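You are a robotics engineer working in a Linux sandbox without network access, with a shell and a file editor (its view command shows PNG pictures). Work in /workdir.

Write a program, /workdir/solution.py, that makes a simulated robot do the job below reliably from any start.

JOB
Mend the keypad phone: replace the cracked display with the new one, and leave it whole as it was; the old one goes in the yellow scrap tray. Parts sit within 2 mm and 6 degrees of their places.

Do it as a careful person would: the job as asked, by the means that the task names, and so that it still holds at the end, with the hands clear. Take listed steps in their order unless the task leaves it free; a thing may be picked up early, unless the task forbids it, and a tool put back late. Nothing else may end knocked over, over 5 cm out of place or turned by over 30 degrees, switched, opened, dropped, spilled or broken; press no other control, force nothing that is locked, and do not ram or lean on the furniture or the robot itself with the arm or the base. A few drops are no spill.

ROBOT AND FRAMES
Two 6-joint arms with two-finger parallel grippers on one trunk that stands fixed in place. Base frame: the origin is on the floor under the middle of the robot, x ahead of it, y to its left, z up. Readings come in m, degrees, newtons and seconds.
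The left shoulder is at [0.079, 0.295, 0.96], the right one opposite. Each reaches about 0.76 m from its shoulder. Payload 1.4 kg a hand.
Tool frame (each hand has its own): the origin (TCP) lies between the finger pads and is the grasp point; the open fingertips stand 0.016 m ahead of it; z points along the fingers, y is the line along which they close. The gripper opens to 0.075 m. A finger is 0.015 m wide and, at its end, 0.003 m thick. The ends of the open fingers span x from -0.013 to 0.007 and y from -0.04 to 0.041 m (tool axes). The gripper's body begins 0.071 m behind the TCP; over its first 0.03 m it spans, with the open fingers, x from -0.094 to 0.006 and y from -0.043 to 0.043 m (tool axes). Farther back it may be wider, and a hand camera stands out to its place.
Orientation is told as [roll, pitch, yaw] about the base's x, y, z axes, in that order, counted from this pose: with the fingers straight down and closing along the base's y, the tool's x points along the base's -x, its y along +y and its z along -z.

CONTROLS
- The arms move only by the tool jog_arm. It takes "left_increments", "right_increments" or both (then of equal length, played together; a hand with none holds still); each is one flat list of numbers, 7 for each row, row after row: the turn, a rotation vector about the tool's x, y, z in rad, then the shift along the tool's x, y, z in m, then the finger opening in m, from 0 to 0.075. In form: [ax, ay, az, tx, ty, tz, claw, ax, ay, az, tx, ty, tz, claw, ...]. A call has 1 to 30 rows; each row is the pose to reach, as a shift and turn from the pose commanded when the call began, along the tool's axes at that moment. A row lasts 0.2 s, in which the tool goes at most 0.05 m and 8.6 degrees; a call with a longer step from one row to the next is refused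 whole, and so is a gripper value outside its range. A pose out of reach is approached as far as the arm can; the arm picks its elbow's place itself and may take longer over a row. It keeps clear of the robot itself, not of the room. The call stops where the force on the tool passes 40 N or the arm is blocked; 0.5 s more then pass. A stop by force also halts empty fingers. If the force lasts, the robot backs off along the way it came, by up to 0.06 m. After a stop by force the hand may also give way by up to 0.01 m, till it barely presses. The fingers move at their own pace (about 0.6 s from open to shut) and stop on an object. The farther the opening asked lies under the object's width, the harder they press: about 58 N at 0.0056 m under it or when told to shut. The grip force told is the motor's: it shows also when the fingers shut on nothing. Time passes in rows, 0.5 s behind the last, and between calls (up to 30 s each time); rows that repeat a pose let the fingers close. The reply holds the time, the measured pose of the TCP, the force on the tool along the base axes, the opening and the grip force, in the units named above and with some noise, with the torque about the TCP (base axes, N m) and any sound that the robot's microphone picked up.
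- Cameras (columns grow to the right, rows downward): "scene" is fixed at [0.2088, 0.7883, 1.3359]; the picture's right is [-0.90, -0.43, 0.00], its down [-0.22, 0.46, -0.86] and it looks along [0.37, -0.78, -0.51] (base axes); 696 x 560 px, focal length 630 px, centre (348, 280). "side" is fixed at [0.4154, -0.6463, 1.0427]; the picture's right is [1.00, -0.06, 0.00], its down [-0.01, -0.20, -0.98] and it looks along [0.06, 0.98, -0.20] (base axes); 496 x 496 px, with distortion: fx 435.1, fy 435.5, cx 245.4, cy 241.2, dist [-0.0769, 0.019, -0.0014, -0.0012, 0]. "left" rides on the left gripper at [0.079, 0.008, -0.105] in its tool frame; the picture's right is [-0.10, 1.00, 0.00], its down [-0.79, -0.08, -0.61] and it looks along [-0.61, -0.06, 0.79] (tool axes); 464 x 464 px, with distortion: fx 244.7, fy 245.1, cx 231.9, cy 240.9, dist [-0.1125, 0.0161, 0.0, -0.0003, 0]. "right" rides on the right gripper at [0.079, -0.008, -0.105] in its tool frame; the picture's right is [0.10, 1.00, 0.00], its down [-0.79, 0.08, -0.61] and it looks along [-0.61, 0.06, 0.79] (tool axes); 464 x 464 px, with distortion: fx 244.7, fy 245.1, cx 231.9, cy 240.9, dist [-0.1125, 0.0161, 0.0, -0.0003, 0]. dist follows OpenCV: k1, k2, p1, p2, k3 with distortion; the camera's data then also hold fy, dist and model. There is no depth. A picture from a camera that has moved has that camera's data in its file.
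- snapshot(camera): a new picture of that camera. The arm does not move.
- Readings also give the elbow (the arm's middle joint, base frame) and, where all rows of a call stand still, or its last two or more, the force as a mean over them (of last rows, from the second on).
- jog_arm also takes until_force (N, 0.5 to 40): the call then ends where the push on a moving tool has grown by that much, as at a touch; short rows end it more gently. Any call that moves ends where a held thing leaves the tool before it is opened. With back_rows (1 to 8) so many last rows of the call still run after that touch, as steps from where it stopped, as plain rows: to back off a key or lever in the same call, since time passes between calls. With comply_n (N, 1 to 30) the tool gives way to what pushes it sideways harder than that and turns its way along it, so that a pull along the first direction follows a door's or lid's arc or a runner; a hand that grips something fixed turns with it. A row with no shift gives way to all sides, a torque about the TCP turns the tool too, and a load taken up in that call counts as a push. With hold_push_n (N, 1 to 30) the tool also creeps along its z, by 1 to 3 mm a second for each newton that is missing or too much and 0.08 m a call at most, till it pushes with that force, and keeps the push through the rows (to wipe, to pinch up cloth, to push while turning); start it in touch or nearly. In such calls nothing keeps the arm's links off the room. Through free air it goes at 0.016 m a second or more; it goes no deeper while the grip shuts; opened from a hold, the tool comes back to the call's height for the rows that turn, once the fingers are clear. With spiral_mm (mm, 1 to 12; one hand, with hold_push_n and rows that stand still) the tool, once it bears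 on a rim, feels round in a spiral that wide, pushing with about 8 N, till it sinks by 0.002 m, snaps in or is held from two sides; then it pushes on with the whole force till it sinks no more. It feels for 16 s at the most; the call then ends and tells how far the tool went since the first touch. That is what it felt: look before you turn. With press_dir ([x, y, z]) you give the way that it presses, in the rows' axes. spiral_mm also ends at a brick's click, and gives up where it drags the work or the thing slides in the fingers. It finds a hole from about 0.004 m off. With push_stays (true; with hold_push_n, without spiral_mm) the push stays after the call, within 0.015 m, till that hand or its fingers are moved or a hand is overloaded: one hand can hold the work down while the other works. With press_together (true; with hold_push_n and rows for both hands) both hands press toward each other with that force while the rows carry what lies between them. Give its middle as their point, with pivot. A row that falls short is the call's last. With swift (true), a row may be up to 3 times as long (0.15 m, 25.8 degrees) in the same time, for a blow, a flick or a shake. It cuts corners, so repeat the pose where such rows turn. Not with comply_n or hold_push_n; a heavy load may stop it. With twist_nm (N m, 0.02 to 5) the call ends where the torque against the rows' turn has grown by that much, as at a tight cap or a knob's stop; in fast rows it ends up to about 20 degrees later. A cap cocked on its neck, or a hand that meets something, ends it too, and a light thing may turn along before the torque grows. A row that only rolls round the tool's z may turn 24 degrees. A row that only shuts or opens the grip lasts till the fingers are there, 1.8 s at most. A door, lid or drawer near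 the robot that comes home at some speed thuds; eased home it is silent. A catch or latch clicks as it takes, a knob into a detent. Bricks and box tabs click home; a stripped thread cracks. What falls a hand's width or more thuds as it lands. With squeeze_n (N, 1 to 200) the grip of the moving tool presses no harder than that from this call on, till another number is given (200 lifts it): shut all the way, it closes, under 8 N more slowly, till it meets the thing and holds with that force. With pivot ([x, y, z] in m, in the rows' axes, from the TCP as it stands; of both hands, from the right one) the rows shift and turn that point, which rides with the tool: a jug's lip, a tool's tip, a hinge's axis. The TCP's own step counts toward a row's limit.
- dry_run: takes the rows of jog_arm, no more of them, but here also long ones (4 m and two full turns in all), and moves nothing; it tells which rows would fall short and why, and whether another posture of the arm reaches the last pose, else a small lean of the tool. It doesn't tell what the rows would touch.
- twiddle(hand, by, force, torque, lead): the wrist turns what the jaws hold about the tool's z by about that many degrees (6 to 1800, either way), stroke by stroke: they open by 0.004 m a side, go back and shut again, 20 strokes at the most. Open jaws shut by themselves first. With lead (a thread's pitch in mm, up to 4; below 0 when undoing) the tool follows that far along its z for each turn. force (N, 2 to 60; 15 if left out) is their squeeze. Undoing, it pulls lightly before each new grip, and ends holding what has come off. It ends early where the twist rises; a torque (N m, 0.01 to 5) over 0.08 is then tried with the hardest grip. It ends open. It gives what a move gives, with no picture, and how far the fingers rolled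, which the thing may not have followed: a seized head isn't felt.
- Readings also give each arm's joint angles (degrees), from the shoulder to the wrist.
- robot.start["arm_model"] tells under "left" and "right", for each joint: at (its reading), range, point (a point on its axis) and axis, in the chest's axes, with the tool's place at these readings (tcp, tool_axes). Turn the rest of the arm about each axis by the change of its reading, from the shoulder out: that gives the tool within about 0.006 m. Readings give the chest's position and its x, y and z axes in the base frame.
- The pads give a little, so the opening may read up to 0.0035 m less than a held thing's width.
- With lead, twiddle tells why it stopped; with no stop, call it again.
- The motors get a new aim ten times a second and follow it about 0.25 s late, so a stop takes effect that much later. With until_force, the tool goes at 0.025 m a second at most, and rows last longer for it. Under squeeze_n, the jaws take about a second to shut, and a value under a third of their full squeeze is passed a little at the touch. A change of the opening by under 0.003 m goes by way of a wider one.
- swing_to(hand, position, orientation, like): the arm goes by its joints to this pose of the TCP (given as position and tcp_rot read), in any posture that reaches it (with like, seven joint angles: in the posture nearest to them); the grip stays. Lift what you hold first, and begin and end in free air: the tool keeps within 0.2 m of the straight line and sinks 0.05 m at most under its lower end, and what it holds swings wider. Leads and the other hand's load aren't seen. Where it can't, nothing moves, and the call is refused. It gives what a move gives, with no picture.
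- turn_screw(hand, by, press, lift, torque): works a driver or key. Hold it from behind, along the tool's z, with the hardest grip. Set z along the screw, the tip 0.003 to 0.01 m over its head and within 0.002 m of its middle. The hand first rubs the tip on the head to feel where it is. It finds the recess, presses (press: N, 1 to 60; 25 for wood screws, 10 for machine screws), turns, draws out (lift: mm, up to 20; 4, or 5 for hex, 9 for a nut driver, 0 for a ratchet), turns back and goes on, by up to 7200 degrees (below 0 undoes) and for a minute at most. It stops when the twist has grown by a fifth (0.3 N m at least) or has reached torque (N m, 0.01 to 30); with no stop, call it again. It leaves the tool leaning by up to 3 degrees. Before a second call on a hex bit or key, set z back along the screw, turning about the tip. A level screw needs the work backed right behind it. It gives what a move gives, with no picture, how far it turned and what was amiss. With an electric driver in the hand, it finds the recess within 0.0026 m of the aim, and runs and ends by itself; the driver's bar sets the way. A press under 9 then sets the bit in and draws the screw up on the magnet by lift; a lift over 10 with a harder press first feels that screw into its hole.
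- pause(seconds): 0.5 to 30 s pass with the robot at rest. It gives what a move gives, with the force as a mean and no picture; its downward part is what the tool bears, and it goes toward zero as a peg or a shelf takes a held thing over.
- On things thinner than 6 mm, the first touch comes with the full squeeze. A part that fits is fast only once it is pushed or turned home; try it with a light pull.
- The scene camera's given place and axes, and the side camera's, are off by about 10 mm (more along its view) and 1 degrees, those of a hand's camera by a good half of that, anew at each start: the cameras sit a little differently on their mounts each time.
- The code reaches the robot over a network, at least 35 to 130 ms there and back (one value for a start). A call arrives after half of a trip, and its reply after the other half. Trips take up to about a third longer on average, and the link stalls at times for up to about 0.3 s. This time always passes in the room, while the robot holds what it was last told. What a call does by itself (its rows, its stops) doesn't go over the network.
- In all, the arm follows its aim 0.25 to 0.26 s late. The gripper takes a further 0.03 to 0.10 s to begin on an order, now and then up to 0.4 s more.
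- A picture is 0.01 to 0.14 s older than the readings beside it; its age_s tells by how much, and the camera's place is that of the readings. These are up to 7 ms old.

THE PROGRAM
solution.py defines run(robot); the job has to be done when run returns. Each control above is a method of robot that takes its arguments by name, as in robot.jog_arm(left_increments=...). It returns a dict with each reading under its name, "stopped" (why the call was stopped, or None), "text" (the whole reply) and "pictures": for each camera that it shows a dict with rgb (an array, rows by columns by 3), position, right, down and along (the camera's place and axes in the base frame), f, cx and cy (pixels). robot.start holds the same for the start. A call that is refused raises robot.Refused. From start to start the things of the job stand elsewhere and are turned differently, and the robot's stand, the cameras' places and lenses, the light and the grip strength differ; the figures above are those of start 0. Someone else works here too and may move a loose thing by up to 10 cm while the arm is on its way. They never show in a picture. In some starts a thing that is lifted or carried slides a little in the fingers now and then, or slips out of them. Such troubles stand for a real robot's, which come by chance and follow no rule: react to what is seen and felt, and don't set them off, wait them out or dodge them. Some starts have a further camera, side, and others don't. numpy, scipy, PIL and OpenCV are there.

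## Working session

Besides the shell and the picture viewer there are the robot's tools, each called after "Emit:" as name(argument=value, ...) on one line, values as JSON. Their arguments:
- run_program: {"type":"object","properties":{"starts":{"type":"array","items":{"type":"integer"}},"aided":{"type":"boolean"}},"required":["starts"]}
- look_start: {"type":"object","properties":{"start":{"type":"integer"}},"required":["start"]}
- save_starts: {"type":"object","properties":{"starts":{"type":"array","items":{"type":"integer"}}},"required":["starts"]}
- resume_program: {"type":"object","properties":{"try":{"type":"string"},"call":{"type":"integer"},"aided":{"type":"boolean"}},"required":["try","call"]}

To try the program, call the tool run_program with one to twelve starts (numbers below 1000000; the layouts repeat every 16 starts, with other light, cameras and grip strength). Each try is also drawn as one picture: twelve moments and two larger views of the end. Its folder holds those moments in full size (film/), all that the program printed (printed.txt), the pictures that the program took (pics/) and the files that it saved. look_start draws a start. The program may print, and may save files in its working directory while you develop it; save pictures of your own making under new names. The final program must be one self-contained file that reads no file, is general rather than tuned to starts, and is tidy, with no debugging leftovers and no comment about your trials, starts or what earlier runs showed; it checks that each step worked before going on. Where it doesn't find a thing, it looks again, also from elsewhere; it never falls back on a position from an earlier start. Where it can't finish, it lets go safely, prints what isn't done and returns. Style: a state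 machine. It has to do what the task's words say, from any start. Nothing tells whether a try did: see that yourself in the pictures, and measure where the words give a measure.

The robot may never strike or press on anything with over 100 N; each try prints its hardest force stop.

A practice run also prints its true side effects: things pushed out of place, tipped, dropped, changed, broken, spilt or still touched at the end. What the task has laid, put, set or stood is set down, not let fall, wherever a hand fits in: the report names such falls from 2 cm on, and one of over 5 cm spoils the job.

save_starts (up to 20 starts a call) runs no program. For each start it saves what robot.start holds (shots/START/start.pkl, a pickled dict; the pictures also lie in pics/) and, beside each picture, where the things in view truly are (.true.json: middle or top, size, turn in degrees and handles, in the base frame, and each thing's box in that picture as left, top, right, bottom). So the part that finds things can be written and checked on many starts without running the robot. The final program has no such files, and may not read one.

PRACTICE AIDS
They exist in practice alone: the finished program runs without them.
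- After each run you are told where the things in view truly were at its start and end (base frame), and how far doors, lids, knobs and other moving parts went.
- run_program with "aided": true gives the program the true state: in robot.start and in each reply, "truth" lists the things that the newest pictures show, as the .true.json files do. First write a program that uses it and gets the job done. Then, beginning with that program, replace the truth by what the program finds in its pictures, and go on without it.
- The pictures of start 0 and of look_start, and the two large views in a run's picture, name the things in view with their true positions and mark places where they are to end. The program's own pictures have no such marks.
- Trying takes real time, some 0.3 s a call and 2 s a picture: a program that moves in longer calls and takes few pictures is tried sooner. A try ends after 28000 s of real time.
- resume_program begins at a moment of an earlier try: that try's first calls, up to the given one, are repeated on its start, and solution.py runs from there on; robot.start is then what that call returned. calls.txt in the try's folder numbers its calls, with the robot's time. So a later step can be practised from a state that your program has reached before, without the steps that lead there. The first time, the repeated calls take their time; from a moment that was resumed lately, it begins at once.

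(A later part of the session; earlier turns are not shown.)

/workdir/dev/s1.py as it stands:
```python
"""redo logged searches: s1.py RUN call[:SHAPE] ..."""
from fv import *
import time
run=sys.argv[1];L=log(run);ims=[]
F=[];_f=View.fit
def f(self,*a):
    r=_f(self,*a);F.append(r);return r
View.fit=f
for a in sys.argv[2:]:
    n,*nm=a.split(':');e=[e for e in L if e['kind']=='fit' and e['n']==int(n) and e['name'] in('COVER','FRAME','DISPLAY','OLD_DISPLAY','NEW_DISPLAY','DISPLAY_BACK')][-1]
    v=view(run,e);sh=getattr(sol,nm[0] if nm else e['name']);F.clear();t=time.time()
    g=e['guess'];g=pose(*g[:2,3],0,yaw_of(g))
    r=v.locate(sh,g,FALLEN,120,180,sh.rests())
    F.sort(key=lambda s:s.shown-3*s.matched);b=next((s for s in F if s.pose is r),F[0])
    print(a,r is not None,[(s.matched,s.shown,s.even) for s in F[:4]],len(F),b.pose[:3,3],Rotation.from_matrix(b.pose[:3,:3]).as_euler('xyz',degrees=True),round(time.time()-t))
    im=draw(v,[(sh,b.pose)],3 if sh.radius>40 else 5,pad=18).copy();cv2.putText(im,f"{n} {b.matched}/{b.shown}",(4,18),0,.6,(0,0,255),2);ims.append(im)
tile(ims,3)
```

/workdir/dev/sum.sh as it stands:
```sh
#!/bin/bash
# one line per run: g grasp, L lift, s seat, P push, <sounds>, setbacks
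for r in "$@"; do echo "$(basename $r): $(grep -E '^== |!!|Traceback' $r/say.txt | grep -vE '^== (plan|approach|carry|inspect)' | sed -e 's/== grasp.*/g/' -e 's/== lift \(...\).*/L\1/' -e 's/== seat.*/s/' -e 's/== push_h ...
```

Emit:
run_program(starts=[112,117,121,116,128,133,108,109,110,111,113,114])

```text
start 112: the program ran to its end; ended at 332 s after 219 calls; force stops 1, the hardest at 40 N; side effects: none; picture: runs/038_start112/film.png
truly, at the start (base frame, m): rubber keypad middle [0.518, 0.2, 0.78], turned -90.0 degrees; new display middle [0.448, -0.02, 0.756], turned -63.0 degrees; steel display frame middle [0.54, 0.2, 0.777], turned -90.0 degrees; red front cover middle [0.54, 0.2, 0.777], turned -90.0 degrees; cracked display middle [0.566, 0.2, 0.777], turned -90.0 degrees; yellow scrap tray top [0.586, -0.029, 0.744], turned -81.0 degrees; green spares mat middle [0.448, -0.02, 0.747], turned -63.0 degrees; yellow scrap tray middle [0.586, -0.029, 0.754], turned -81.0 degrees; green ribbed mat middle [0.548, 0.462, 0.749], turned -89.0 degrees
truly, at the end (base frame, m): rubber keypad middle [0.518, 0.2, 0.78], turned -90.0 degrees; new display middle [0.566, 0.2, 0.777], turned -90.0 degrees; steel display frame middle [0.54, 0.2, 0.777], turned -90.0 degrees; red front cover middle [0.54, 0.2, 0.777], turned -90.0 degrees; cracked display middle [0.579, -0.035, 0.746], turned -61.0 degrees; yellow scrap tray top [0.586, -0.029, 0.744], turned -81.0 degrees; green ribbed mat middle [0.548, 0.462, 0.749], turned -89.0 degrees; green spares mat middle [0.448, -0.02, 0.747], turned -63.0 degrees

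start 117: the program ran to its end; ended at 389 s after 226 calls; force stops 0; side effects: none; picture: runs/038_start117/film.png
truly, at the start (base frame, m): rubber keypad middle [0.468, 0.1, 0.78], turned -90.0 degrees; new display middle [0.391, -0.06, 0.756], turned -81.0 degrees; steel display frame middle [0.49, 0.1, 0.777], turned -90.0 degrees; red front cover middle [0.49, 0.1, 0.777], turned -90.0 degrees; cracked display middle [0.516, 0.1, 0.777], turned -90.0 degrees; yellow scrap tray top [0.594, -0.132, 0.744], turned -73.0 degrees; green spares mat middle [0.391, -0.06, 0.747], turned -81.0 degrees; green ribbed mat middle [0.548, 0.363, 0.749], turned -104.0 degrees; yellow scrap tray middle [0.594, -0.132, 0.754], turned -73.0 degrees
truly, at the end (base frame, m): rubber keypad middle [0.468, 0.1, 0.78], turned -90.0 degrees; new display middle [0.516, 0.1, 0.777], turned -90.0 degrees; steel display frame middle [0.49, 0.1, 0.777], turned -90.0 degrees; red front cover middle [0.49, 0.1, 0.777], turned -90.0 degrees; cracked display middle [0.581, -0.137, 0.746], turned -70.0 degrees; yellow scrap tray top [0.593, -0.132, 0.744], turned -72.0 degrees; green ribbed mat middle [0.548, 0.363, 0.749], turned -104.0 degrees; green spares mat middle [0.388, -0.061, 0.747], turned -79.0 degrees; yellow scrap tray middle [0.593, -0.132, 0.754], turned -72.0 degrees

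start 121: the program ran to its end; ended at 404 s after 251 calls; force stops 0; side effects: none; picture: runs/038_start121/film.png
truly, at the start (base frame, m): rubber keypad middle [0.468, 0.15, 0.78], turned -90.0 degrees; new display middle [0.36, 0.006, 0.756], turned -118.0 degrees; steel display frame middle [0.49, 0.15, 0.777], turned -90.0 degrees; red front cover middle [0.49, 0.15, 0.777], turned -90.0 degrees; cracked display middle [0.516, 0.15, 0.777], turned -90.0 degrees; yellow scrap tray top [0.574, -0.079, 0.744], turned -105.0 degrees; green spares mat middle [0.36, 0.006, 0.747], turned -118.0 degrees; green ribbed mat middle [0.429, 0.339, 0.749], turned -75.0 degrees; yellow scrap tray middle [0.574, -0.079, 0.754], turned -105.0 degrees; keypad phone leaflet middle [0.735, 0.256, 0.873], turned -91.0 degrees
truly, at the end (base frame, m): rubber keypad middle [0.468, 0.15, 0.78], turned -90.0 degrees; new display middle [0.516, 0.15, 0.777], turned -90.0 degrees; steel display frame middle [0.49, 0.15, 0.777], turned -90.0 degrees; red front cover middle [0.49, 0.15, 0.777], turned -90.0 degrees; cracked display middle [0.574, -0.08, 0.746], turned -134.0 degrees; yellow scrap tray top [0.569, -0.075, 0.744], turned -104.0 degrees; green ribbed mat middle [0.429, 0.339, 0.749], turned -75.0 degrees; green spares mat middle [0.349, 0.0, 0.747], turned -122.0 degrees; yellow scrap tray middle [0.569, -0.075, 0.754], turned -104.0 degrees

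start 116: the program ran to its end; ended at 426 s after 294 calls; force stops 0; side effects: none; picture: runs/038_start116/film.png
truly, at the start (base frame, m): rubber keypad middle [0.468, 0.05, 0.78], turned -90.0 degrees; new display middle [0.405, -0.108, 0.756], turned -91.0 degrees; steel display frame middle [0.49, 0.05, 0.777], turned -90.0 degrees; red front cover middle [0.49, 0.05, 0.777], turned -90.0 degrees; cracked display middle [0.516, 0.05, 0.777], turned -90.0 degrees; yellow scrap tray top [0.525, -0.113, 0.744], turned -90.0 degrees; green spares mat middle [0.405, -0.108, 0.747], turned -91.0 degrees; yellow scrap tray middle [0.525, -0.113, 0.754], turned -90.0 degrees; green ribbed mat middle [0.434, 0.28, 0.749], turned -115.0 degrees
truly, at the end (base frame, m): rubber keypad middle [0.468, 0.05, 0.78], turned -90.0 degrees; new display middle [0.516, 0.05, 0.777], turned -90.0 degrees; steel display frame middle [0.49, 0.05, 0.777], turned -90.0 degrees; red front cover middle [0.49, 0.05, 0.777], turned -90.0 degrees; cracked display middle [0.518, -0.106, 0.746], turned -135.0 degrees; yellow scrap tray top [0.524, -0.111, 0.744], turned -90.0 degrees; green ribbed mat middle [0.434, 0.28, 0.749], turned -115.0 degrees; green spares mat middle [0.405, -0.108, 0.747], turned -91.0 degrees; yellow scrap tray middle [0.524, -0.111, 0.754], turned -90.0 degrees

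start 128: the program ran to its end; ended at 651 s after 313 calls; force stops 0; side effects: none; picture: runs/038_start128/film.png
truly, at the start (base frame, m): rubber keypad middle [0.518, 0.2, 0.78], turned -90.0 degrees; new display middle [0.448, -0.021, 0.756], turned -63.0 degrees; red front cover middle [0.54, 0.2, 0.777], turned -90.0 degrees; cracked display middle [0.566, 0.2, 0.777], turned -90.0 degrees; yellow scrap tray top [0.586, -0.029, 0.744], turned -81.0 degrees; green spares mat middle [0.448, -0.021, 0.747], turned -63.0 degrees; yellow scrap tray middle [0.586, -0.029, 0.754], turned -81.0 degrees; green ribbed mat middle [0.548, 0.462, 0.749], turned -89.0 degrees
truly, at the end (base frame, m): rubber keypad middle [0.523, 0.466, 0.759], turned -89.0 degrees; new display middle [0.452, -0.023, 0.756], turned -64.0 degrees; steel display frame middle [0.545, 0.466, 0.756], turned -89.0 degrees; red front cover middle [0.546, 0.541, 0.755], turned -89.0 degrees; cracked display middle [0.575, -0.035, 0.746], turned -63.0 degrees; yellow scrap tray top [0.586, -0.029, 0.744], turned -81.0 degrees; green ribbed mat middle [0.548, 0.462, 0.749], turned -89.0 degrees; green spares mat middle [0.449, -0.021, 0.747], turned -63.0 degrees
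The new display is not to be found.
Not done: the new display is not put in its place on the phone.
Not done: the display frame is not put in its place on the phone.
Not done: the cover is not put in its place on the phone.

start 133: the program ran to its end; ended at 474 s after 272 calls; force stops 0; side effects: none; picture: runs/038_start133/film.png
truly, at the start (base frame, m): rubber keypad middle [0.468, 0.1, 0.78], turned -90.0 degrees; new display middle [0.391, -0.06, 0.756], turned -81.0 degrees; red front cover middle [0.49, 0.1, 0.777], turned -90.0 degrees; cracked display middle [0.516, 0.1, 0.777], turned -90.0 degrees; yellow scrap tray top [0.594, -0.132, 0.744], turned -73.0 degrees; green spares mat middle [0.391, -0.06, 0.747], turned -81.0 degrees; yellow scrap tray middle [0.594, -0.132, 0.754], turned -73.0 degrees; green ribbed mat middle [0.548, 0.363, 0.749], turned -104.0 degrees
truly, at the end (base frame, m): rubber keypad middle [0.468, 0.1, 0.78], turned -91.0 degrees; new display middle [0.516, 0.1, 0.777], turned -90.0 degrees; steel display frame middle [0.49, 0.1, 0.777], turned -90.0 degrees; red front cover middle [0.49, 0.1, 0.777], turned -90.0 degrees; cracked display middle [0.584, -0.136, 0.746], turned -69.0 degrees; yellow scrap tray top [0.592, -0.132, 0.744], turned -72.0 degrees; green ribbed mat middle [0.548, 0.363, 0.749], turned -104.0 degrees; green spares mat middle [0.391, -0.06, 0.747], turned -81.0 degrees; yellow scrap tray middle [0.592, -0.132, 0.754], turned -72.0 degrees

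start 108: the program ran to its end; ended at 248 s after 158 calls; force stops 0; side effects: none; picture: runs/038_start108/film.png
truly, at the start (base frame, m): rubber keypad middle [0.418, 0.15, 0.78], turned -90.0 degrees; new display middle [0.302, 0.053, 0.756], turned -106.0 degrees; steel display frame middle [0.44, 0.15, 0.777], turned -90.0 degrees; red front cover middle [0.44, 0.15, 0.777], turned -90.0 degrees; cracked display middle [0.466, 0.15, 0.777], turned -90.0 degrees; yellow scrap tray top [0.497, -0.031, 0.744], turned 106.0 degrees; green spares mat middle [0.302, 0.053, 0.747], turned -106.0 degrees; green ribbed mat middle [0.357, 0.392, 0.749], turned -96.0 degrees; yellow scrap tray middle [0.497, -0.031, 0.754], turned 106.0 degrees
truly, at the end (base frame, m): rubber keypad middle [0.418, 0.15, 0.78], turned -90.0 degrees; new display middle [0.466, 0.15, 0.777], turned -89.0 degrees; steel display frame middle [0.44, 0.15, 0.777], turned -90.0 degrees; red front cover middle [0.44, 0.15, 0.777], turned -90.0 degrees; cracked display middle [0.491, -0.027, 0.746], turned -129.0 degrees; yellow scrap tray top [0.497, -0.031, 0.744], turned 106.0 degrees; green ribbed mat middle [0.357, 0.392, 0.749], turned -96.0 degrees; green spares mat middle [0.302, 0.053, 0.747], turned -106.0 degrees; yellow scrap tray middle [0.497, -0.031, 0.754], turned 106.0 degrees

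start 109: the program ran to its end; ended at 246 s after 165 calls; force stops 0; side effects: none; picture: runs/038_start109/film.png
truly, at the start (base frame, m): rubber keypad middle [0.418, 0.0, 0.78], turned -90.0 degrees; new display middle [0.363, -0.223, 0.756], turned -81.0 degrees; steel display frame middle [0.44, 0.0, 0.777], turned -90.0 degrees; red front cover middle [0.44, 0.0, 0.777], turned -90.0 degrees; cracked display middle [0.466, 0.0, 0.777], turned -90.0 degrees; yellow scrap tray top [0.55, -0.152, 0.744], turned -112.0 degrees; green spares mat middle [0.363, -0.223, 0.747], turned -81.0 degrees; green ribbed mat middle [0.451, 0.238, 0.749], turned -79.0 degrees; yellow scrap tray middle [0.55, -0.152, 0.754], turned -112.0 degrees
truly, at the end (base frame, m): rubber keypad middle [0.418, 0.0, 0.78], turned -90.0 degrees; new display middle [0.466, 0.0, 0.777], turned -90.0 degrees; steel display frame middle [0.44, 0.0, 0.777], turned -90.0 degrees; red front cover middle [0.44, 0.0, 0.777], turned -90.0 degrees; cracked display middle [0.542, -0.155, 0.746], turned -75.0 degrees; yellow scrap tray top [0.55, -0.152, 0.744], turned -112.0 degrees; green spares mat middle [0.363, -0.223, 0.747], turned -81.0 degrees; green ribbed mat middle [0.451, 0.238, 0.749], turned -79.0 degrees; yellow scrap tray middle [0.55, -0.152, 0.754], turned -112.0 degrees

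start 110: the program ran to its end; ended at 304 s after 209 calls; force stops 0; side effects: none; picture: runs/038_start110/film.png
truly, at the start (base frame, m): rubber keypad middle [0.468, 0.2, 0.78], turned -90.0 degrees; new display middle [0.394, 0.028, 0.756], turned -61.0 degrees; steel display frame middle [0.49, 0.2, 0.777], turned -90.0 degrees; red front cover middle [0.49, 0.2, 0.777], turned -90.0 degrees; cracked display middle [0.516, 0.2, 0.777], turned -90.0 degrees; yellow scrap tray top [0.536, 0.032, 0.744], turned -79.0 degrees; green spares mat middle [0.394, 0.028, 0.747], turned -61.0 degrees; yellow scrap tray middle [0.536, 0.032, 0.754], turned -79.0 degrees; green ribbed mat middle [0.468, 0.439, 0.749], turned -70.0 degrees
truly, at the end (base frame, m): rubber keypad middle [0.468, 0.2, 0.78], turned -90.0 degrees; new display middle [0.516, 0.2, 0.777], turned -90.0 degrees; steel display frame middle [0.49, 0.2, 0.777], turned -90.0 degrees; red front cover middle [0.49, 0.2, 0.777], turned -90.0 degrees; cracked display middle [0.528, 0.035, 0.746], turned -118.0 degrees; yellow scrap tray top [0.536, 0.032, 0.744], turned -79.0 degrees; green ribbed mat middle [0.468, 0.439, 0.749], turned -70.0 degrees; green spares mat middle [0.394, 0.028, 0.747], turned -61.0 degrees

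start 111: the program ran to its end; ended at 272 s after 188 calls; force stops 0; side effects: none; picture: runs/038_start111/film.png
truly, at the start (base frame, m): rubber keypad middle [0.368, 0.1, 0.78], turned -90.0 degrees; new display middle [0.27, -0.03, 0.756], turned -61.0 degrees; steel display frame middle [0.39, 0.1, 0.777], turned -90.0 degrees; red front cover middle [0.39, 0.1, 0.777], turned -90.0 degrees; cracked display middle [0.416, 0.1, 0.777], turned -90.0 degrees; yellow scrap tray top [0.447, -0.047, 0.744], turned -107.0 degrees; green spares mat middle [0.27, -0.03, 0.747], turned -61.0 degrees; green ribbed mat middle [0.412, 0.33, 0.749], turned -88.0 degrees; yellow scrap tray middle [0.447, -0.047, 0.754], turned -107.0 degrees; keypad phone leaflet middle [0.649, 0.016, 0.873], turned -85.0 degrees
truly, at the end (base frame, m): rubber keypad middle [0.368, 0.1, 0.78], turned -90.0 degrees; new display middle [0.416, 0.1, 0.777], turned -90.0 degrees; steel display frame middle [0.39, 0.1, 0.777], turned -90.0 degrees; red front cover middle [0.39, 0.1, 0.777], turned -90.0 degrees; cracked display middle [0.439, -0.039, 0.746], turned -133.0 degrees; yellow scrap tray top [0.447, -0.047, 0.744], turned -107.0 degrees; green ribbed mat middle [0.412, 0.33, 0.749], turned -88.0 degrees; green spares mat middle [0.27, -0.03, 0.747], turned -61.0 degrees; yellow scrap tray middle [0.447, -0.047, 0.754], turned -107.0 degrees

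start 113: the program ran to its end; ended at 291 s after 200 calls; force stops 0; side effects: none; picture: runs/038_start113/film.png
truly, at the start (base frame, m): rubber keypad middle [0.468, 0.2, 0.78], turned -90.0 degrees; new display middle [0.38, 0.077, 0.756], turned -109.0 degrees; steel display frame middle [0.49, 0.2, 0.777], turned -90.0 degrees; red front cover middle [0.49, 0.2, 0.777], turned -90.0 degrees; cracked display middle [0.516, 0.2, 0.777], turned -90.0 degrees; yellow scrap tray top [0.542, 0.03, 0.744], turned -105.0 degrees; green spares mat middle [0.38, 0.077, 0.747], turned -109.0 degrees; green ribbed mat middle [0.435, 0.454, 0.749], turned -104.0 degrees; yellow scrap tray middle [0.542, 0.03, 0.754], turned -105.0 degrees
truly, at the end (base frame, m): rubber keypad middle [0.468, 0.2, 0.78], turned -90.0 degrees; new display middle [0.516, 0.2, 0.777], turned -89.0 degrees; steel display frame middle [0.49, 0.2, 0.777], turned -90.0 degrees; red front cover middle [0.49, 0.2, 0.777], turned -90.0 degrees; cracked display middle [0.534, 0.037, 0.746], turned -121.0 degrees; yellow scrap tray top [0.541, 0.03, 0.744], turned -105.0 degrees; green ribbed mat middle [0.435, 0.454, 0.749], turned -104.0 degrees; green spares mat middle [0.38, 0.077, 0.747], turned -109.0 degrees

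start 114: the program ran to its end; ended at 264 s after 177 calls; force stops 0; side effects: none; picture: runs/038_start114/film.png
truly, at the start (base frame, m): rubber keypad middle [0.368, 0.1, 0.78], turned -90.0 degrees; new display middle [0.263, -0.047, 0.756], turned -112.0 degrees; steel display frame middle [0.39, 0.1, 0.777], turned -90.0 degrees; red front cover middle [0.39, 0.1, 0.777], turned -90.0 degrees; cracked display middle [0.416, 0.1, 0.777], turned -90.0 degrees; yellow scrap tray top [0.44, -0.085, 0.744], turned -89.0 degrees; green spares mat middle [0.263, -0.047, 0.747], turned -112.0 degrees; green ribbed mat middle [0.352, 0.355, 0.749], turned -115.0 degrees; yellow scrap tray middle [0.44, -0.085, 0.754], turned -89.0 degrees; keypad phone leaflet middle [0.682, 0.116, 0.873], turned -87.0 degrees
truly, at the end (base frame, m): rubber keypad middle [0.368, 0.1, 0.78], turned -90.0 degrees; new display middle [0.416, 0.1, 0.777], turned -90.0 degrees; steel display frame middle [0.39, 0.1, 0.777], turned -90.0 degrees; red front cover middle [0.39, 0.1, 0.777], turned -90.0 degrees; cracked display middle [0.431, -0.077, 0.746], turned -140.0 degrees; yellow scrap tray top [0.439, -0.085, 0.744], turned -89.0 degrees; green ribbed mat middle [0.352, 0.355, 0.749], turned -115.0 degrees; green spares mat middle [0.263, -0.047, 0.747], turned -112.0 degrees; yellow scrap tray middle [0.439, -0.085, 0.754], turned -89.0 degrees
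```

```bash
cd /workdir && dev/sum.sh runs/038*; grep -n "plan new display" runs/038_start128/say.txt | head -3
```

```text
038_start108:  g Lcov <pop> d | g Ldis <pop> d | g Lcra <pop> d | g Lnew s P <snap> | g Ldis s P <snap> | g Lcov s P <snap> | END 
038_start109:  g Lcov <pop> d | g Ldis <pop> d | g <pop> Lcra d | g Lnew s P <snap> | g Ldis s P <snap> | g Lcov s P <snap> | END 
038_start110:  g Lcov <pop> d | g Ldis <pop> d | g <pop> Lcra d | g Lnew s P <snap> | g Ldis s P {the display frame catches on its way down.} s P <snap> | g Lcov s P <pop> <snap> g Lcov s P <snap> | END 
038_start111:  g Lcov <pop> d | g Ldis <pop> {LOST} SEARCH {FOUND  phone [26, 83, 3, -12, 0, 7]} g Ldis d | g <pop> Lcra d | g Lnew s P <snap> | g Ldis s P <snap> | g Lcov s P <snap> | END 
038_start112:  g Lcov <pop> d | g g Ldis <pop> d | g <pop> Lcra d {the place for the cracked display is out of reach.} d g Lcra d | g Lnew s P <snap> {the arm stopped: stopped in row 1 (left hand): the force on the tool passed its limit at 40 N (the readings are from after the stop); the commanded pose is now the measured one.} SEARCH {FOUND  phone [25, 0, 36, 0, 0, 0]} | g Ldis s P <snap> | g Lcov s P <snap> | END 
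038_start113:  g Lcov <pop> d | g g g g Ldis <pop> d | g <pop> Lcra d | g Lnew s P <snap> | g Ldis s P <snap> | g Lcov s P <snap> | END 
038_start114:  g Lcov <pop> d | g Ldis <pop> d | g Lcra <pop> d | g g Lnew s P <snap> | g Ldis s P <snap> | g Lcov s P <snap> | END 
038_start116:  g Lcov <pop> d | g g Ldis <pop> d | g Lcra <pop> d | g Lnew {LOST} SEARCH {FOUND  spares [37, 58, 2, -8, -1, 0]} g Lnew s P <snap> <pop> g <snap> g Lnew <pop> s P <snap> | g Ldis {LOST} SEARCH {FOUND  ribbed [-7, 6, 12, -2, 0, 0]} g Ldis s P g Ldis s P <snap> | g Lcov s P <snap> | END 
038_start117:  g Lcov <pop> d | g Ldis <pop> d | g Lcra <pop> d g SEARCH {FOUND  phone [-39, -95, 0, 0, 0, -50]} g Lcra d SEARCH {FOUND  scrap  [-16, -1, 5, 0, -2, 3]} | g Lnew s P <snap> | g Ldis s P <snap> | g Lcov s P <snap> | END 
038_start121:  g Lcov <pop> d | g Ldis {LOST} SEARCH {FOUND  phone [-3, 0, 38, 0, 1, 0]} g Ldis d | g <pop> Lcra d g Lcra {the hand does not come clear.} d g {ALT} g Lcra d SEARCH {FOUND  scrap  [4, -3, 5, 1, -2, -30]} | g Lnew s P <snap> | g Ldis s P <snap> | g Lcov s P <snap> | END 
038_start128:  g g g g Lcov <pop> d | g Ldis <pop> d | g <pop> Lcra d g g {ALT} {ALT} g g {ALT} g g {ALT} g SEARCH {FOUND  scrap  [-104, -55, 18, 63, -13, -78]} {ALT} g SEARCH {FOUND  scrap  [-96, -56, 0, 2, -1, -69]} g Lcra d SEARCH {FOUND  scrap  [-23, -2, 8, -1, -4, 20]} | SEARCH {The new display is not to be found.} END {Not done: the new display is not put in its place on the phone.} {Not done: the display frame is not put in its place on the phone.} {Not done: the cover is not put in its place on the phone.} 
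038_start133:  g Lcov <pop> d | g g Ldis <pop> d | g <pop> Lcra d g Lcra d g Lcra d | g Lnew s P <snap> | g Ldis s P {the display frame catches on its way down.} s P g Ldis s P <snap> | g Lcov s P <snap> | END 
541:== plan new display
```

```bash
cd /workdir && cat dev/seg.py | head -20; grep -n "^== " runs/038_start128/say.txt | sed -n 1,200p | awk -F'== ' '{printf "%s%s; ", $1, substr($2,1,12)}' | cut -c1-3000
```

```text
import re,sys
run,a,b=sys.argv[1:4]
skip=sys.argv[4].split(',') if len(sys.argv)>4 else []
L=open(f'/workdir/runs/{run}/say.txt').read().splitlines()
n=0
for l in L:
    m=re.match(r' *(?:!! )?(\d+) ',l)
    if m: n=int(m.group(1))
    if int(a)<=n<=int(b) and not any(s in l for s in skip) and not ('VICE' in l and 'OK' in l) and not ('MAT' in l and 'OK' in l) and 'swing' not in l and 'reach 6 OK' not in l:
        l=re.sub(r'grip \[.*rise','rise',l)
        print(re.sub(' +',' ',l).replace('[ ','[').replace(' ]',']')[:135])
3:survey cover; 14:plan cover; 16:approach cov; 22:grasp cover; 43:plan cover; 45:approach cov; 51:grasp cover; 72:plan cover; 74:approach cov; 80:grasp cover; 101:plan cover; 103:approach cov; 109:grasp cover; 124:lift cover; 127:carry cover; 136:set_down cov; 149:inspect cove; 153:advance cove; 154:plan display; 156:approach dis; 163:grasp displa; 178:lift display; 181:carry displa; 186:set_down dis; 199:inspect disp; 203:advance disp; 204:plan cracked; 206:approach cra; 212:grasp cracke; 226:lift cracked; 228:carry cracke; 233:set_down cra; 245:inspect crac; 250:plan cracked; 254:approach cra; 260:grasp cracke; 275:plan cracked; 277:approach cra; 284:grasp cracke; 299:plan cracked; 301:ALT; 302:approach cra; 308:plan cracked; 310:ALT; 311:approach cra; 317:grasp cracke; 332:plan cracked; 334:approach cra; 340:grasp cracke; 354:plan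 cracked; 356:ALT; 357:approach cra; 363:grasp cracke; 379:plan cracked; 383:approach cra; 389:grasp cracke; 403:plan cracked; 405:ALT; 406:approach cra; 412:grasp cracke; 427:plan cracked; 431:approach cra; 436:search crack; 455:FOUND  scrap; 456:plan cracked; 460:ALT; 461:approach cra; 467:grasp cracke; 471:search crack; 478:FOUND  scrap; 479:plan cracked; 481:approach cra; 487:grasp cracke; 501:lift cracked; 503:carry cracke; 509:set_down cra; 522:inspect crac; 526:search crack; 539:FOUND  scrap; 540:advance crac; 541:plan new dis; 543:approach new; 548:search new d; 574:The new disp; 575:finish new d; 578:Not done: th; 579:Not done: th; 580:Not done: th; 
```

```bash
cd /workdir && sed -n 538,620p runs/038_start128/say.txt | cut -c1-170
```

```text
      293 OLD_DISPLAY reach 120 OK 113/118 x7 d [-44.5 -86.2   7.5  -1.   -4.4  -4.1] 0.4
== FOUND  scrap  [-23, -2, 8, -1, -4, 20]
== advance cracked display
== plan new display
      hold 0 [0.0, 2.0] left [  0.    0.    4.8   0.  -24.    0. ] stop None
== approach new display
294 swing [487.3  56.6 847.4] [  0.6 -22.6  -0.1] -> [487.9  56.8 847.9] [0.5, -22.6, 0.0] 558.0
295 l approach.travel t 561.8 [598.4 374.8  55.9   0.3 -24.   -3.4] err [-1.2  0.5 -0.1] lag [ 0.6 -0.4  3.8] F [-3.4, -0.9, 0.4] w 42.0 el 55
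      296 RIBBED_MAT reach 35 OK 57/93 x22 d [27.7  3.9  0.7  2.9  1.1 -1. ] 1.2
      296 NEW_DISPLAY reach 25 FAIL 25/118 uneven x9 d [-17.9  -3.7  -5.8   0.1  -0.1   0.3] 0.2
== search new display
297 l search.travel t 564.6 [559.2 374.1  87.7  -0.3 -19.9   0.2] err [-0.4 -0.1 -2.3] lag [ 1.7  1.3 -5.4] F [9.1, 1.2, -0.6] w 42.0 el 62
298 l search.grip t 565.8 [556.5 373.6  86.4  -0.1 -19.3   0.1]  lag [-1.   0.8 -6.8] F [0.2, 0.4, -1.1] w 74.8 el 62
      299 RIBBED_MAT reach 35 OK 77/86 x4 d [-13.9  -3.9   4.4   1.2  -6.    1.2] 0.2
      299 NEW_DISPLAY reach 120 FAIL 60/118 x49 d [ -18.7 -116.7   20.5    1.4   53.8  -86.5] 7.9
      299 DISPLAY_BACK reach 120 FAIL 81/88 x49 d [-35.6  13.7 -14.6  13.8  15.6 179. ] 5.8
300 l search.travel t 581.5 [560.5 465.7  89.8   0.  -20.1  -0. ] err [ 0.9  1.5 -0.2] lag [-0.9 -0.3  2.8] F [3.4, 1.3, 0.4] w 74.8 el 64
301 l search.grip t 582.5 [560.9 465.7  89.6   0.  -20.2  -0. ]  lag [-0.5 -0.3  2.6] F [0.3, 0.8, 0.0] w 74.8 el 64
      302 RIBBED_MAT reach 35 OK 93/94 x1 d [-8.2  3.   6.2  0.   1.4 -0.1] 0.0
      302 NEW_DISPLAY reach 120 FAIL 76/118 x49 d [114.  -22.4  16.4  -8.4  44.3  -7.1] 8.6
      302 DISPLAY_BACK reach 120 FAIL 86/88 x49 d [-37.9 -83.   -9.8   9.2  -8.4   6.1] 6.0
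303 l search.travel t 599.6 [558.7 282.1  88.1  -0.1 -19.6   0.2] err [-0.9 -2.1 -1.9] lag [ 0.4 -1.   1.7] F [1.9, 1.6, -0.5] w 74.8 el 74
304 l search.grip t 600.6 [558.7 282.1  87.9  -0.1 -19.6   0.2]  lag [ 0.4 -1.   1.5] F [-1.8, 0.6, -0.9] w 74.8 el 74
      305 VICE reach 35 OK 121/129 x4 d [-14.4   6.3  -2.8  -0.1   1.6   0.4] 0.2
      305 NEW_DISPLAY reach 120 FAIL 69/118 x49 d [  -9.3 -115.    13.1   -4.7   -0.9   81.1] 8.2
      305 DISPLAY_BACK reach 120 FAIL 87/88 x49 d [-44.3 106.8   1.6  -9.9  14.4  82.4] 5.6
306 l search.travel t 616.5 [487.1 373.8  87.2   0.1  -9.5   0.1] err [-2.5 -0.4 -2.8] lag [ 0.  -0.9 -5.6] F [4.6, 0.3, -0.9] w 74.8 el 79
307 l search.grip t 617.4 [486.9 374.   87.1   0.1  -9.4   0.1]  lag [-0.1 -0.7 -5.7] F [3.0, 1.3, -0.8] w 74.8 el 79
      308 RIBBED_MAT reach 35 OK 88/108 x22 d [11.4 -5.9 -2.3 -0.1 -2.5  0. ] 0.9
      308 NEW_DISPLAY reach 120 FAIL 65/118 x49 d [  17.   -23.2   19.6  -80.9   -0.4 -178. ] 8.2
      308 DISPLAY_BACK reach 120 FAIL 68/88 uneven x49 d [ -49.5 -117.8   25.4  -63.2    3.  -176. ] 5.8
309 l search.travel t 634.2 [597.9 373.4  91.3  -0.2 -24.9   0.2] err [-1.7 -0.8  1.3] lag [-4.2  2.3  4.3] F [-6.5, -0.4, -0.9] w 74.8 el 67
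310 l search.grip t 635.2 [598.9 373.7  91.8  -0.2 -25.    0.2]  lag [-3.2  2.6  4.9] F [-4.9, -0.2, -0.6] w 74.8 el 66
      311 RIBBED_MAT reach 35 OK 75/81 x4 d [-1.3  5.8  4.8  0.9 -0.6  0.4] 0.2
      311 NEW_DISPLAY reach 120 FAIL 64/118 uneven x49 d [37.2 19.3 12.7 37.1  0.7 99.7] 6.5
      311 DISPLAY_BACK reach 120 FAIL 68/88 x49 d [133.3 -70.   11.7  49.5 -11.9  80.7] 4.6
== The new display is not to be found.
== finish new display
312 l withdraw.move t 647.2 [599.  375.3  88.2  -1.2 -24.5   0.7] err [0.5 1.6 0.9] lag [0.4 1.6 0.9] F [6.2, 0.7, -0.3] w 74.8 el 66
313 l withdraw.travel t 651.0 [270.5 369.8 199.7  -0.1  -0.2   0. ] err [ 0.5 -0.2 -0.3] lag [ 4.2 -1.5 -1.4] F [1.5, -0.2, 1.4] w 74.8 el 114
== Not done: the new display is not put in its place on the phone.
== Not done: the display frame is not put in its place on the phone.
== Not done: the cover is not put in its place on the phone.
```

```bash
cd /workdir && sed -n 1,43p runs/038_start128/say.txt | cut -c1-170; python3 dev/s1.py 038_start128 0:SPARES_MAT 2>&1 | tail -3; ls runs/038_start128/pics | head
```

```text
      0 fingers reach 24 OK 92/92 x8 d [ 1.6  1.9 -5.9 -0.1  0.2 -0.1] 1.8
      0 fingers reach 24 OK 92/92 x8 d [-3.9  2.6  2.   0.5  0.4 -0. ] 1.5
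== survey cover
1 swing [287.5 268.6 968.6] [-0.4  0.1  0.1] -> [287.5 268.7 968.6] [-0.5, 0.1, 0.1] 3.1
2 swing [267.1 -59.6 969.6] [ 0.1 -0.4  0.1] -> [267.2 -59.6 969.6] [0.1, -0.4, 0.1] 3.9
3 r withdraw.move t 4.7 [267.3 -59.6 214.6   0.1  -0.4   0.1] err [0. 0. 0.] lag [ 0.  0. -0.] F [1.1, 0.1, -0.4] w 75.2 el 88
4 r withdraw.travel t 7.7 [ 269.  -321.1  197.5   -0.3    0.6   -0.1] err [-1.  -1.1 -2.5] lag [-0.7  0.4  1.1] F [-0.1, 0.5, 0.0] w 75.2 el 114
      4 CLOSED_PHONE reach 50.566787519082126 OK 228/271 x4 d [16.8 -2.8 -7.5  0.8 -1.  -3.3] 0.5
      4 RIBBED_MAT reach 72.40338389882064 FAIL 57/68 x4 d [-11.   28.9  -1.3   2.1  -0.2  -0.9] 0.4
      4 RIBBED_MAT reach 72.40338389882064 OK 197/248 x4 d [ 0.9  3.7 -3.8  1.8 -0.1  0.9] 0.6
      4 SPARES_MAT reach 29.449108645254444 OK 42/49 x4 d [19.7 15.1 10.2 -0.7 -3.6 -3.5] 0.2
      4 TRAY reach 36.19478553604096 FAIL 25/27 x4 d [ 34.9  23.5   4.7  -0.2   1.  -82.7] 0.2
      4 TRAY reach 36.19478553604096 OK 99/99 x4 d [-11.8  -0.4   1.2   0.9   3.1   7.5] 0.3
== plan cover
      hold 0 [0.0, np.float64(7.2)] left [  0.    0.    7.3   0.  -28.    0. ] stop None
== approach cover
5 swing [287.5 268.7 968.6] [-0.5  0.1  0.1] -> [287.5 268.6 968.6] [-0.5, 0.1, 0.1] 10.2
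6 l approach.travel t 13.6 [530.6 184.9  71.6   0.1 -27.7  -3.4] err [-2.4  0.3  0.6] lag [-4.4  1.5  3. ] F [-1.4, 1.2, -0.3] w 65.8 el 93
      7 VICE reach 35 OK 88/104 x22 d [ 8.2 17.4  0.2  1.7 -0.3 -0.3] 1.1
      7 COVER reach 25 OK 140/142 x1 d [ 0.7 -0.2 -0.7  0.  -0.3 -0.1] 0.0
      hand in part [-10.  -15.1  38.5  -1.6 -27.5   0.9] grip [  0.    0.    7.3   0.  -28.    0. ] rise 0.3 lean [-1.7 -0.   0. ]
== grasp cover
8 l grasp.creep t 18.8 [540.2 198.2  51.5  -0.1 -27.6  -3.5] err [-1.3 -1.2 -0.9] lag [-3.5 -0.6  1.7] F [-7.5, 1.4, 0.3] w 65.8 el 92
      9 VICE reach 8 OK 117/127 x1 d [-0.8  2.3 -0.3  0.   0.1  0.4] 0.0
      9 COVER reach 6 OK 136/142 x1 d [ 0.7  0.  -0.8 -0.1 -0.3  0.1] 0.0
      hand in part [ -1.1  -3.2  18.6  -0.1 -27.7  -0.3] grip [  0.    0.    7.3   0.  -28.    0. ] rise 0.7 lean [-1.7 -0.1  0. ]
10 l grasp.creep t 20.9 [541.2 200.6  42.9  -0.1 -28.1  -3.2] err [ 0.2 -1.   1. ] lag [ 2.6 -1.6  7.2] F [0.5, -0.3, 1.2] w 65.8 el 93
      11 VICE reach 8 OK 124/129 x1 d [-0.7 -0.8 -0.2 -0.1 -0.  -0.1] 0.1
      11 COVER reach 6 OK 130/142 x1 d [ 0.6 -0.  -0.6 -0.1 -0.2  0.1] 0.1
      hand in part [  0.5  -0.2   9.5   0.  -28.1   0. ] grip [  0.    0.    7.3   0.  -28.    0. ] rise 0.9 lean [-1.6 -0.1  0. ]
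12 l grasp.nudge t 21.9 [541.5 200.7  41.6  -0.1 -28.1  -3.1]  lag [ 2.9 -1.5  7.1] F [-0.3, -0.9, 2.1] w 65.8 el 93
13 l grasp.nudge t 23.0 [541.4 200.7  41.6  -0.1 -28.1  -3.1]  lag [ 2.8 -1.5  7.9] F [0.4, 0.4, 1.1] w 65.8 el 93
14 l grasp.nudge t 23.9 [541.4 201.   40.7  -0.1 -28.1  -3.1]  lag [ 2.8 -1.2  7.8] F [0.4, -0.1, 0.7] w 65.8 el 93
15 l relax.press t 25.1 [542.3 199.7  41.5  -0.1 -28.4  -3.2]  lag [-1.3 -0.9 -1.4] F [4.4, -1.4, -0.3] w 65.8 el 93
16 l grasp.grip t 26.6 [541.8 200.6  41.1   0.  -28.3  -3.2]  lag [-1.7  0.  -1.8] F [2.8, -1.1, -0.3] w 46.9 el 93
      17 VICE reach 8 OK 112/117 x1 d [ 0.3 -0.2  0.6  0.1 -0.1  0.1] 0.0
      17 COVER reach 6 FAIL 112/126 uneven x4 d [ 0.4 -0.1 -0.5 -0.1 -0.2 -0. ] 0.1
      17 COVER reach 6 FAIL 112/126 uneven x4 d [ 0.5 -0.1 -0.5 -0.1 -0.2 -0. ] 0.1
18 l back_off.grip t 28.1 [541.7 200.5  40.5  -0.1 -28.2  -3.2]  lag [-1.8 -0.1 -1.8] F [2.0, -0.3, -0.8] w 66.0 el 93
19 swing [534.6 200.5 793.4] [  1.9 -28.4  -4.1] -> [534.5 200.4 793.2] [1.9, -28.4, -4.1] 28.9
20 l back_off.grip t 30.1 [541.6 200.4  40.3  -0.1 -28.2  -3.2]  lag [-0.1 -0.1 -0.2] F [-0.5, -0.3, 0.3] w 75.0 el 93
21 l back_off.move t 31.6 [539.5 200.5  59.3   0.1 -27.6  -3.3] err [-2.1 -0.2 -3.7] lag [-4.2  0.2 -9.9] F [-0.5, 0.3, -1.7] w 75.0 el 92
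== plan cover
    n,*nm=a.split(':');e=[e for e in L if e['kind']=='fit' and e['n']==int(n) and e['name'] in('COVER','FRAME','DISPLAY','OLD_DISPLAY','NEW_DISPLAY','DISPLAY_BACK')][-1]
                         ~~~~~~~~~~~~~~~~~~~~~~~~~~~~~~~~~~~~~~~~~~~~~~~~~~~~~~~~~~~~~~~~~~~~~~~~~~~~~~~~~~~~~~~~~~~~~~~~~~~~~~~~~~~~~~~~~~~~~~~~~~~~~~~~~~~~~~~~~~~~^^^^
IndexError: list index out of range
000_left.json
000_left.png
000_right.json
000_right.png
000_scene.json
000_scene.png
000_side.json
000_side.png
009_left.json
009_left.png
```

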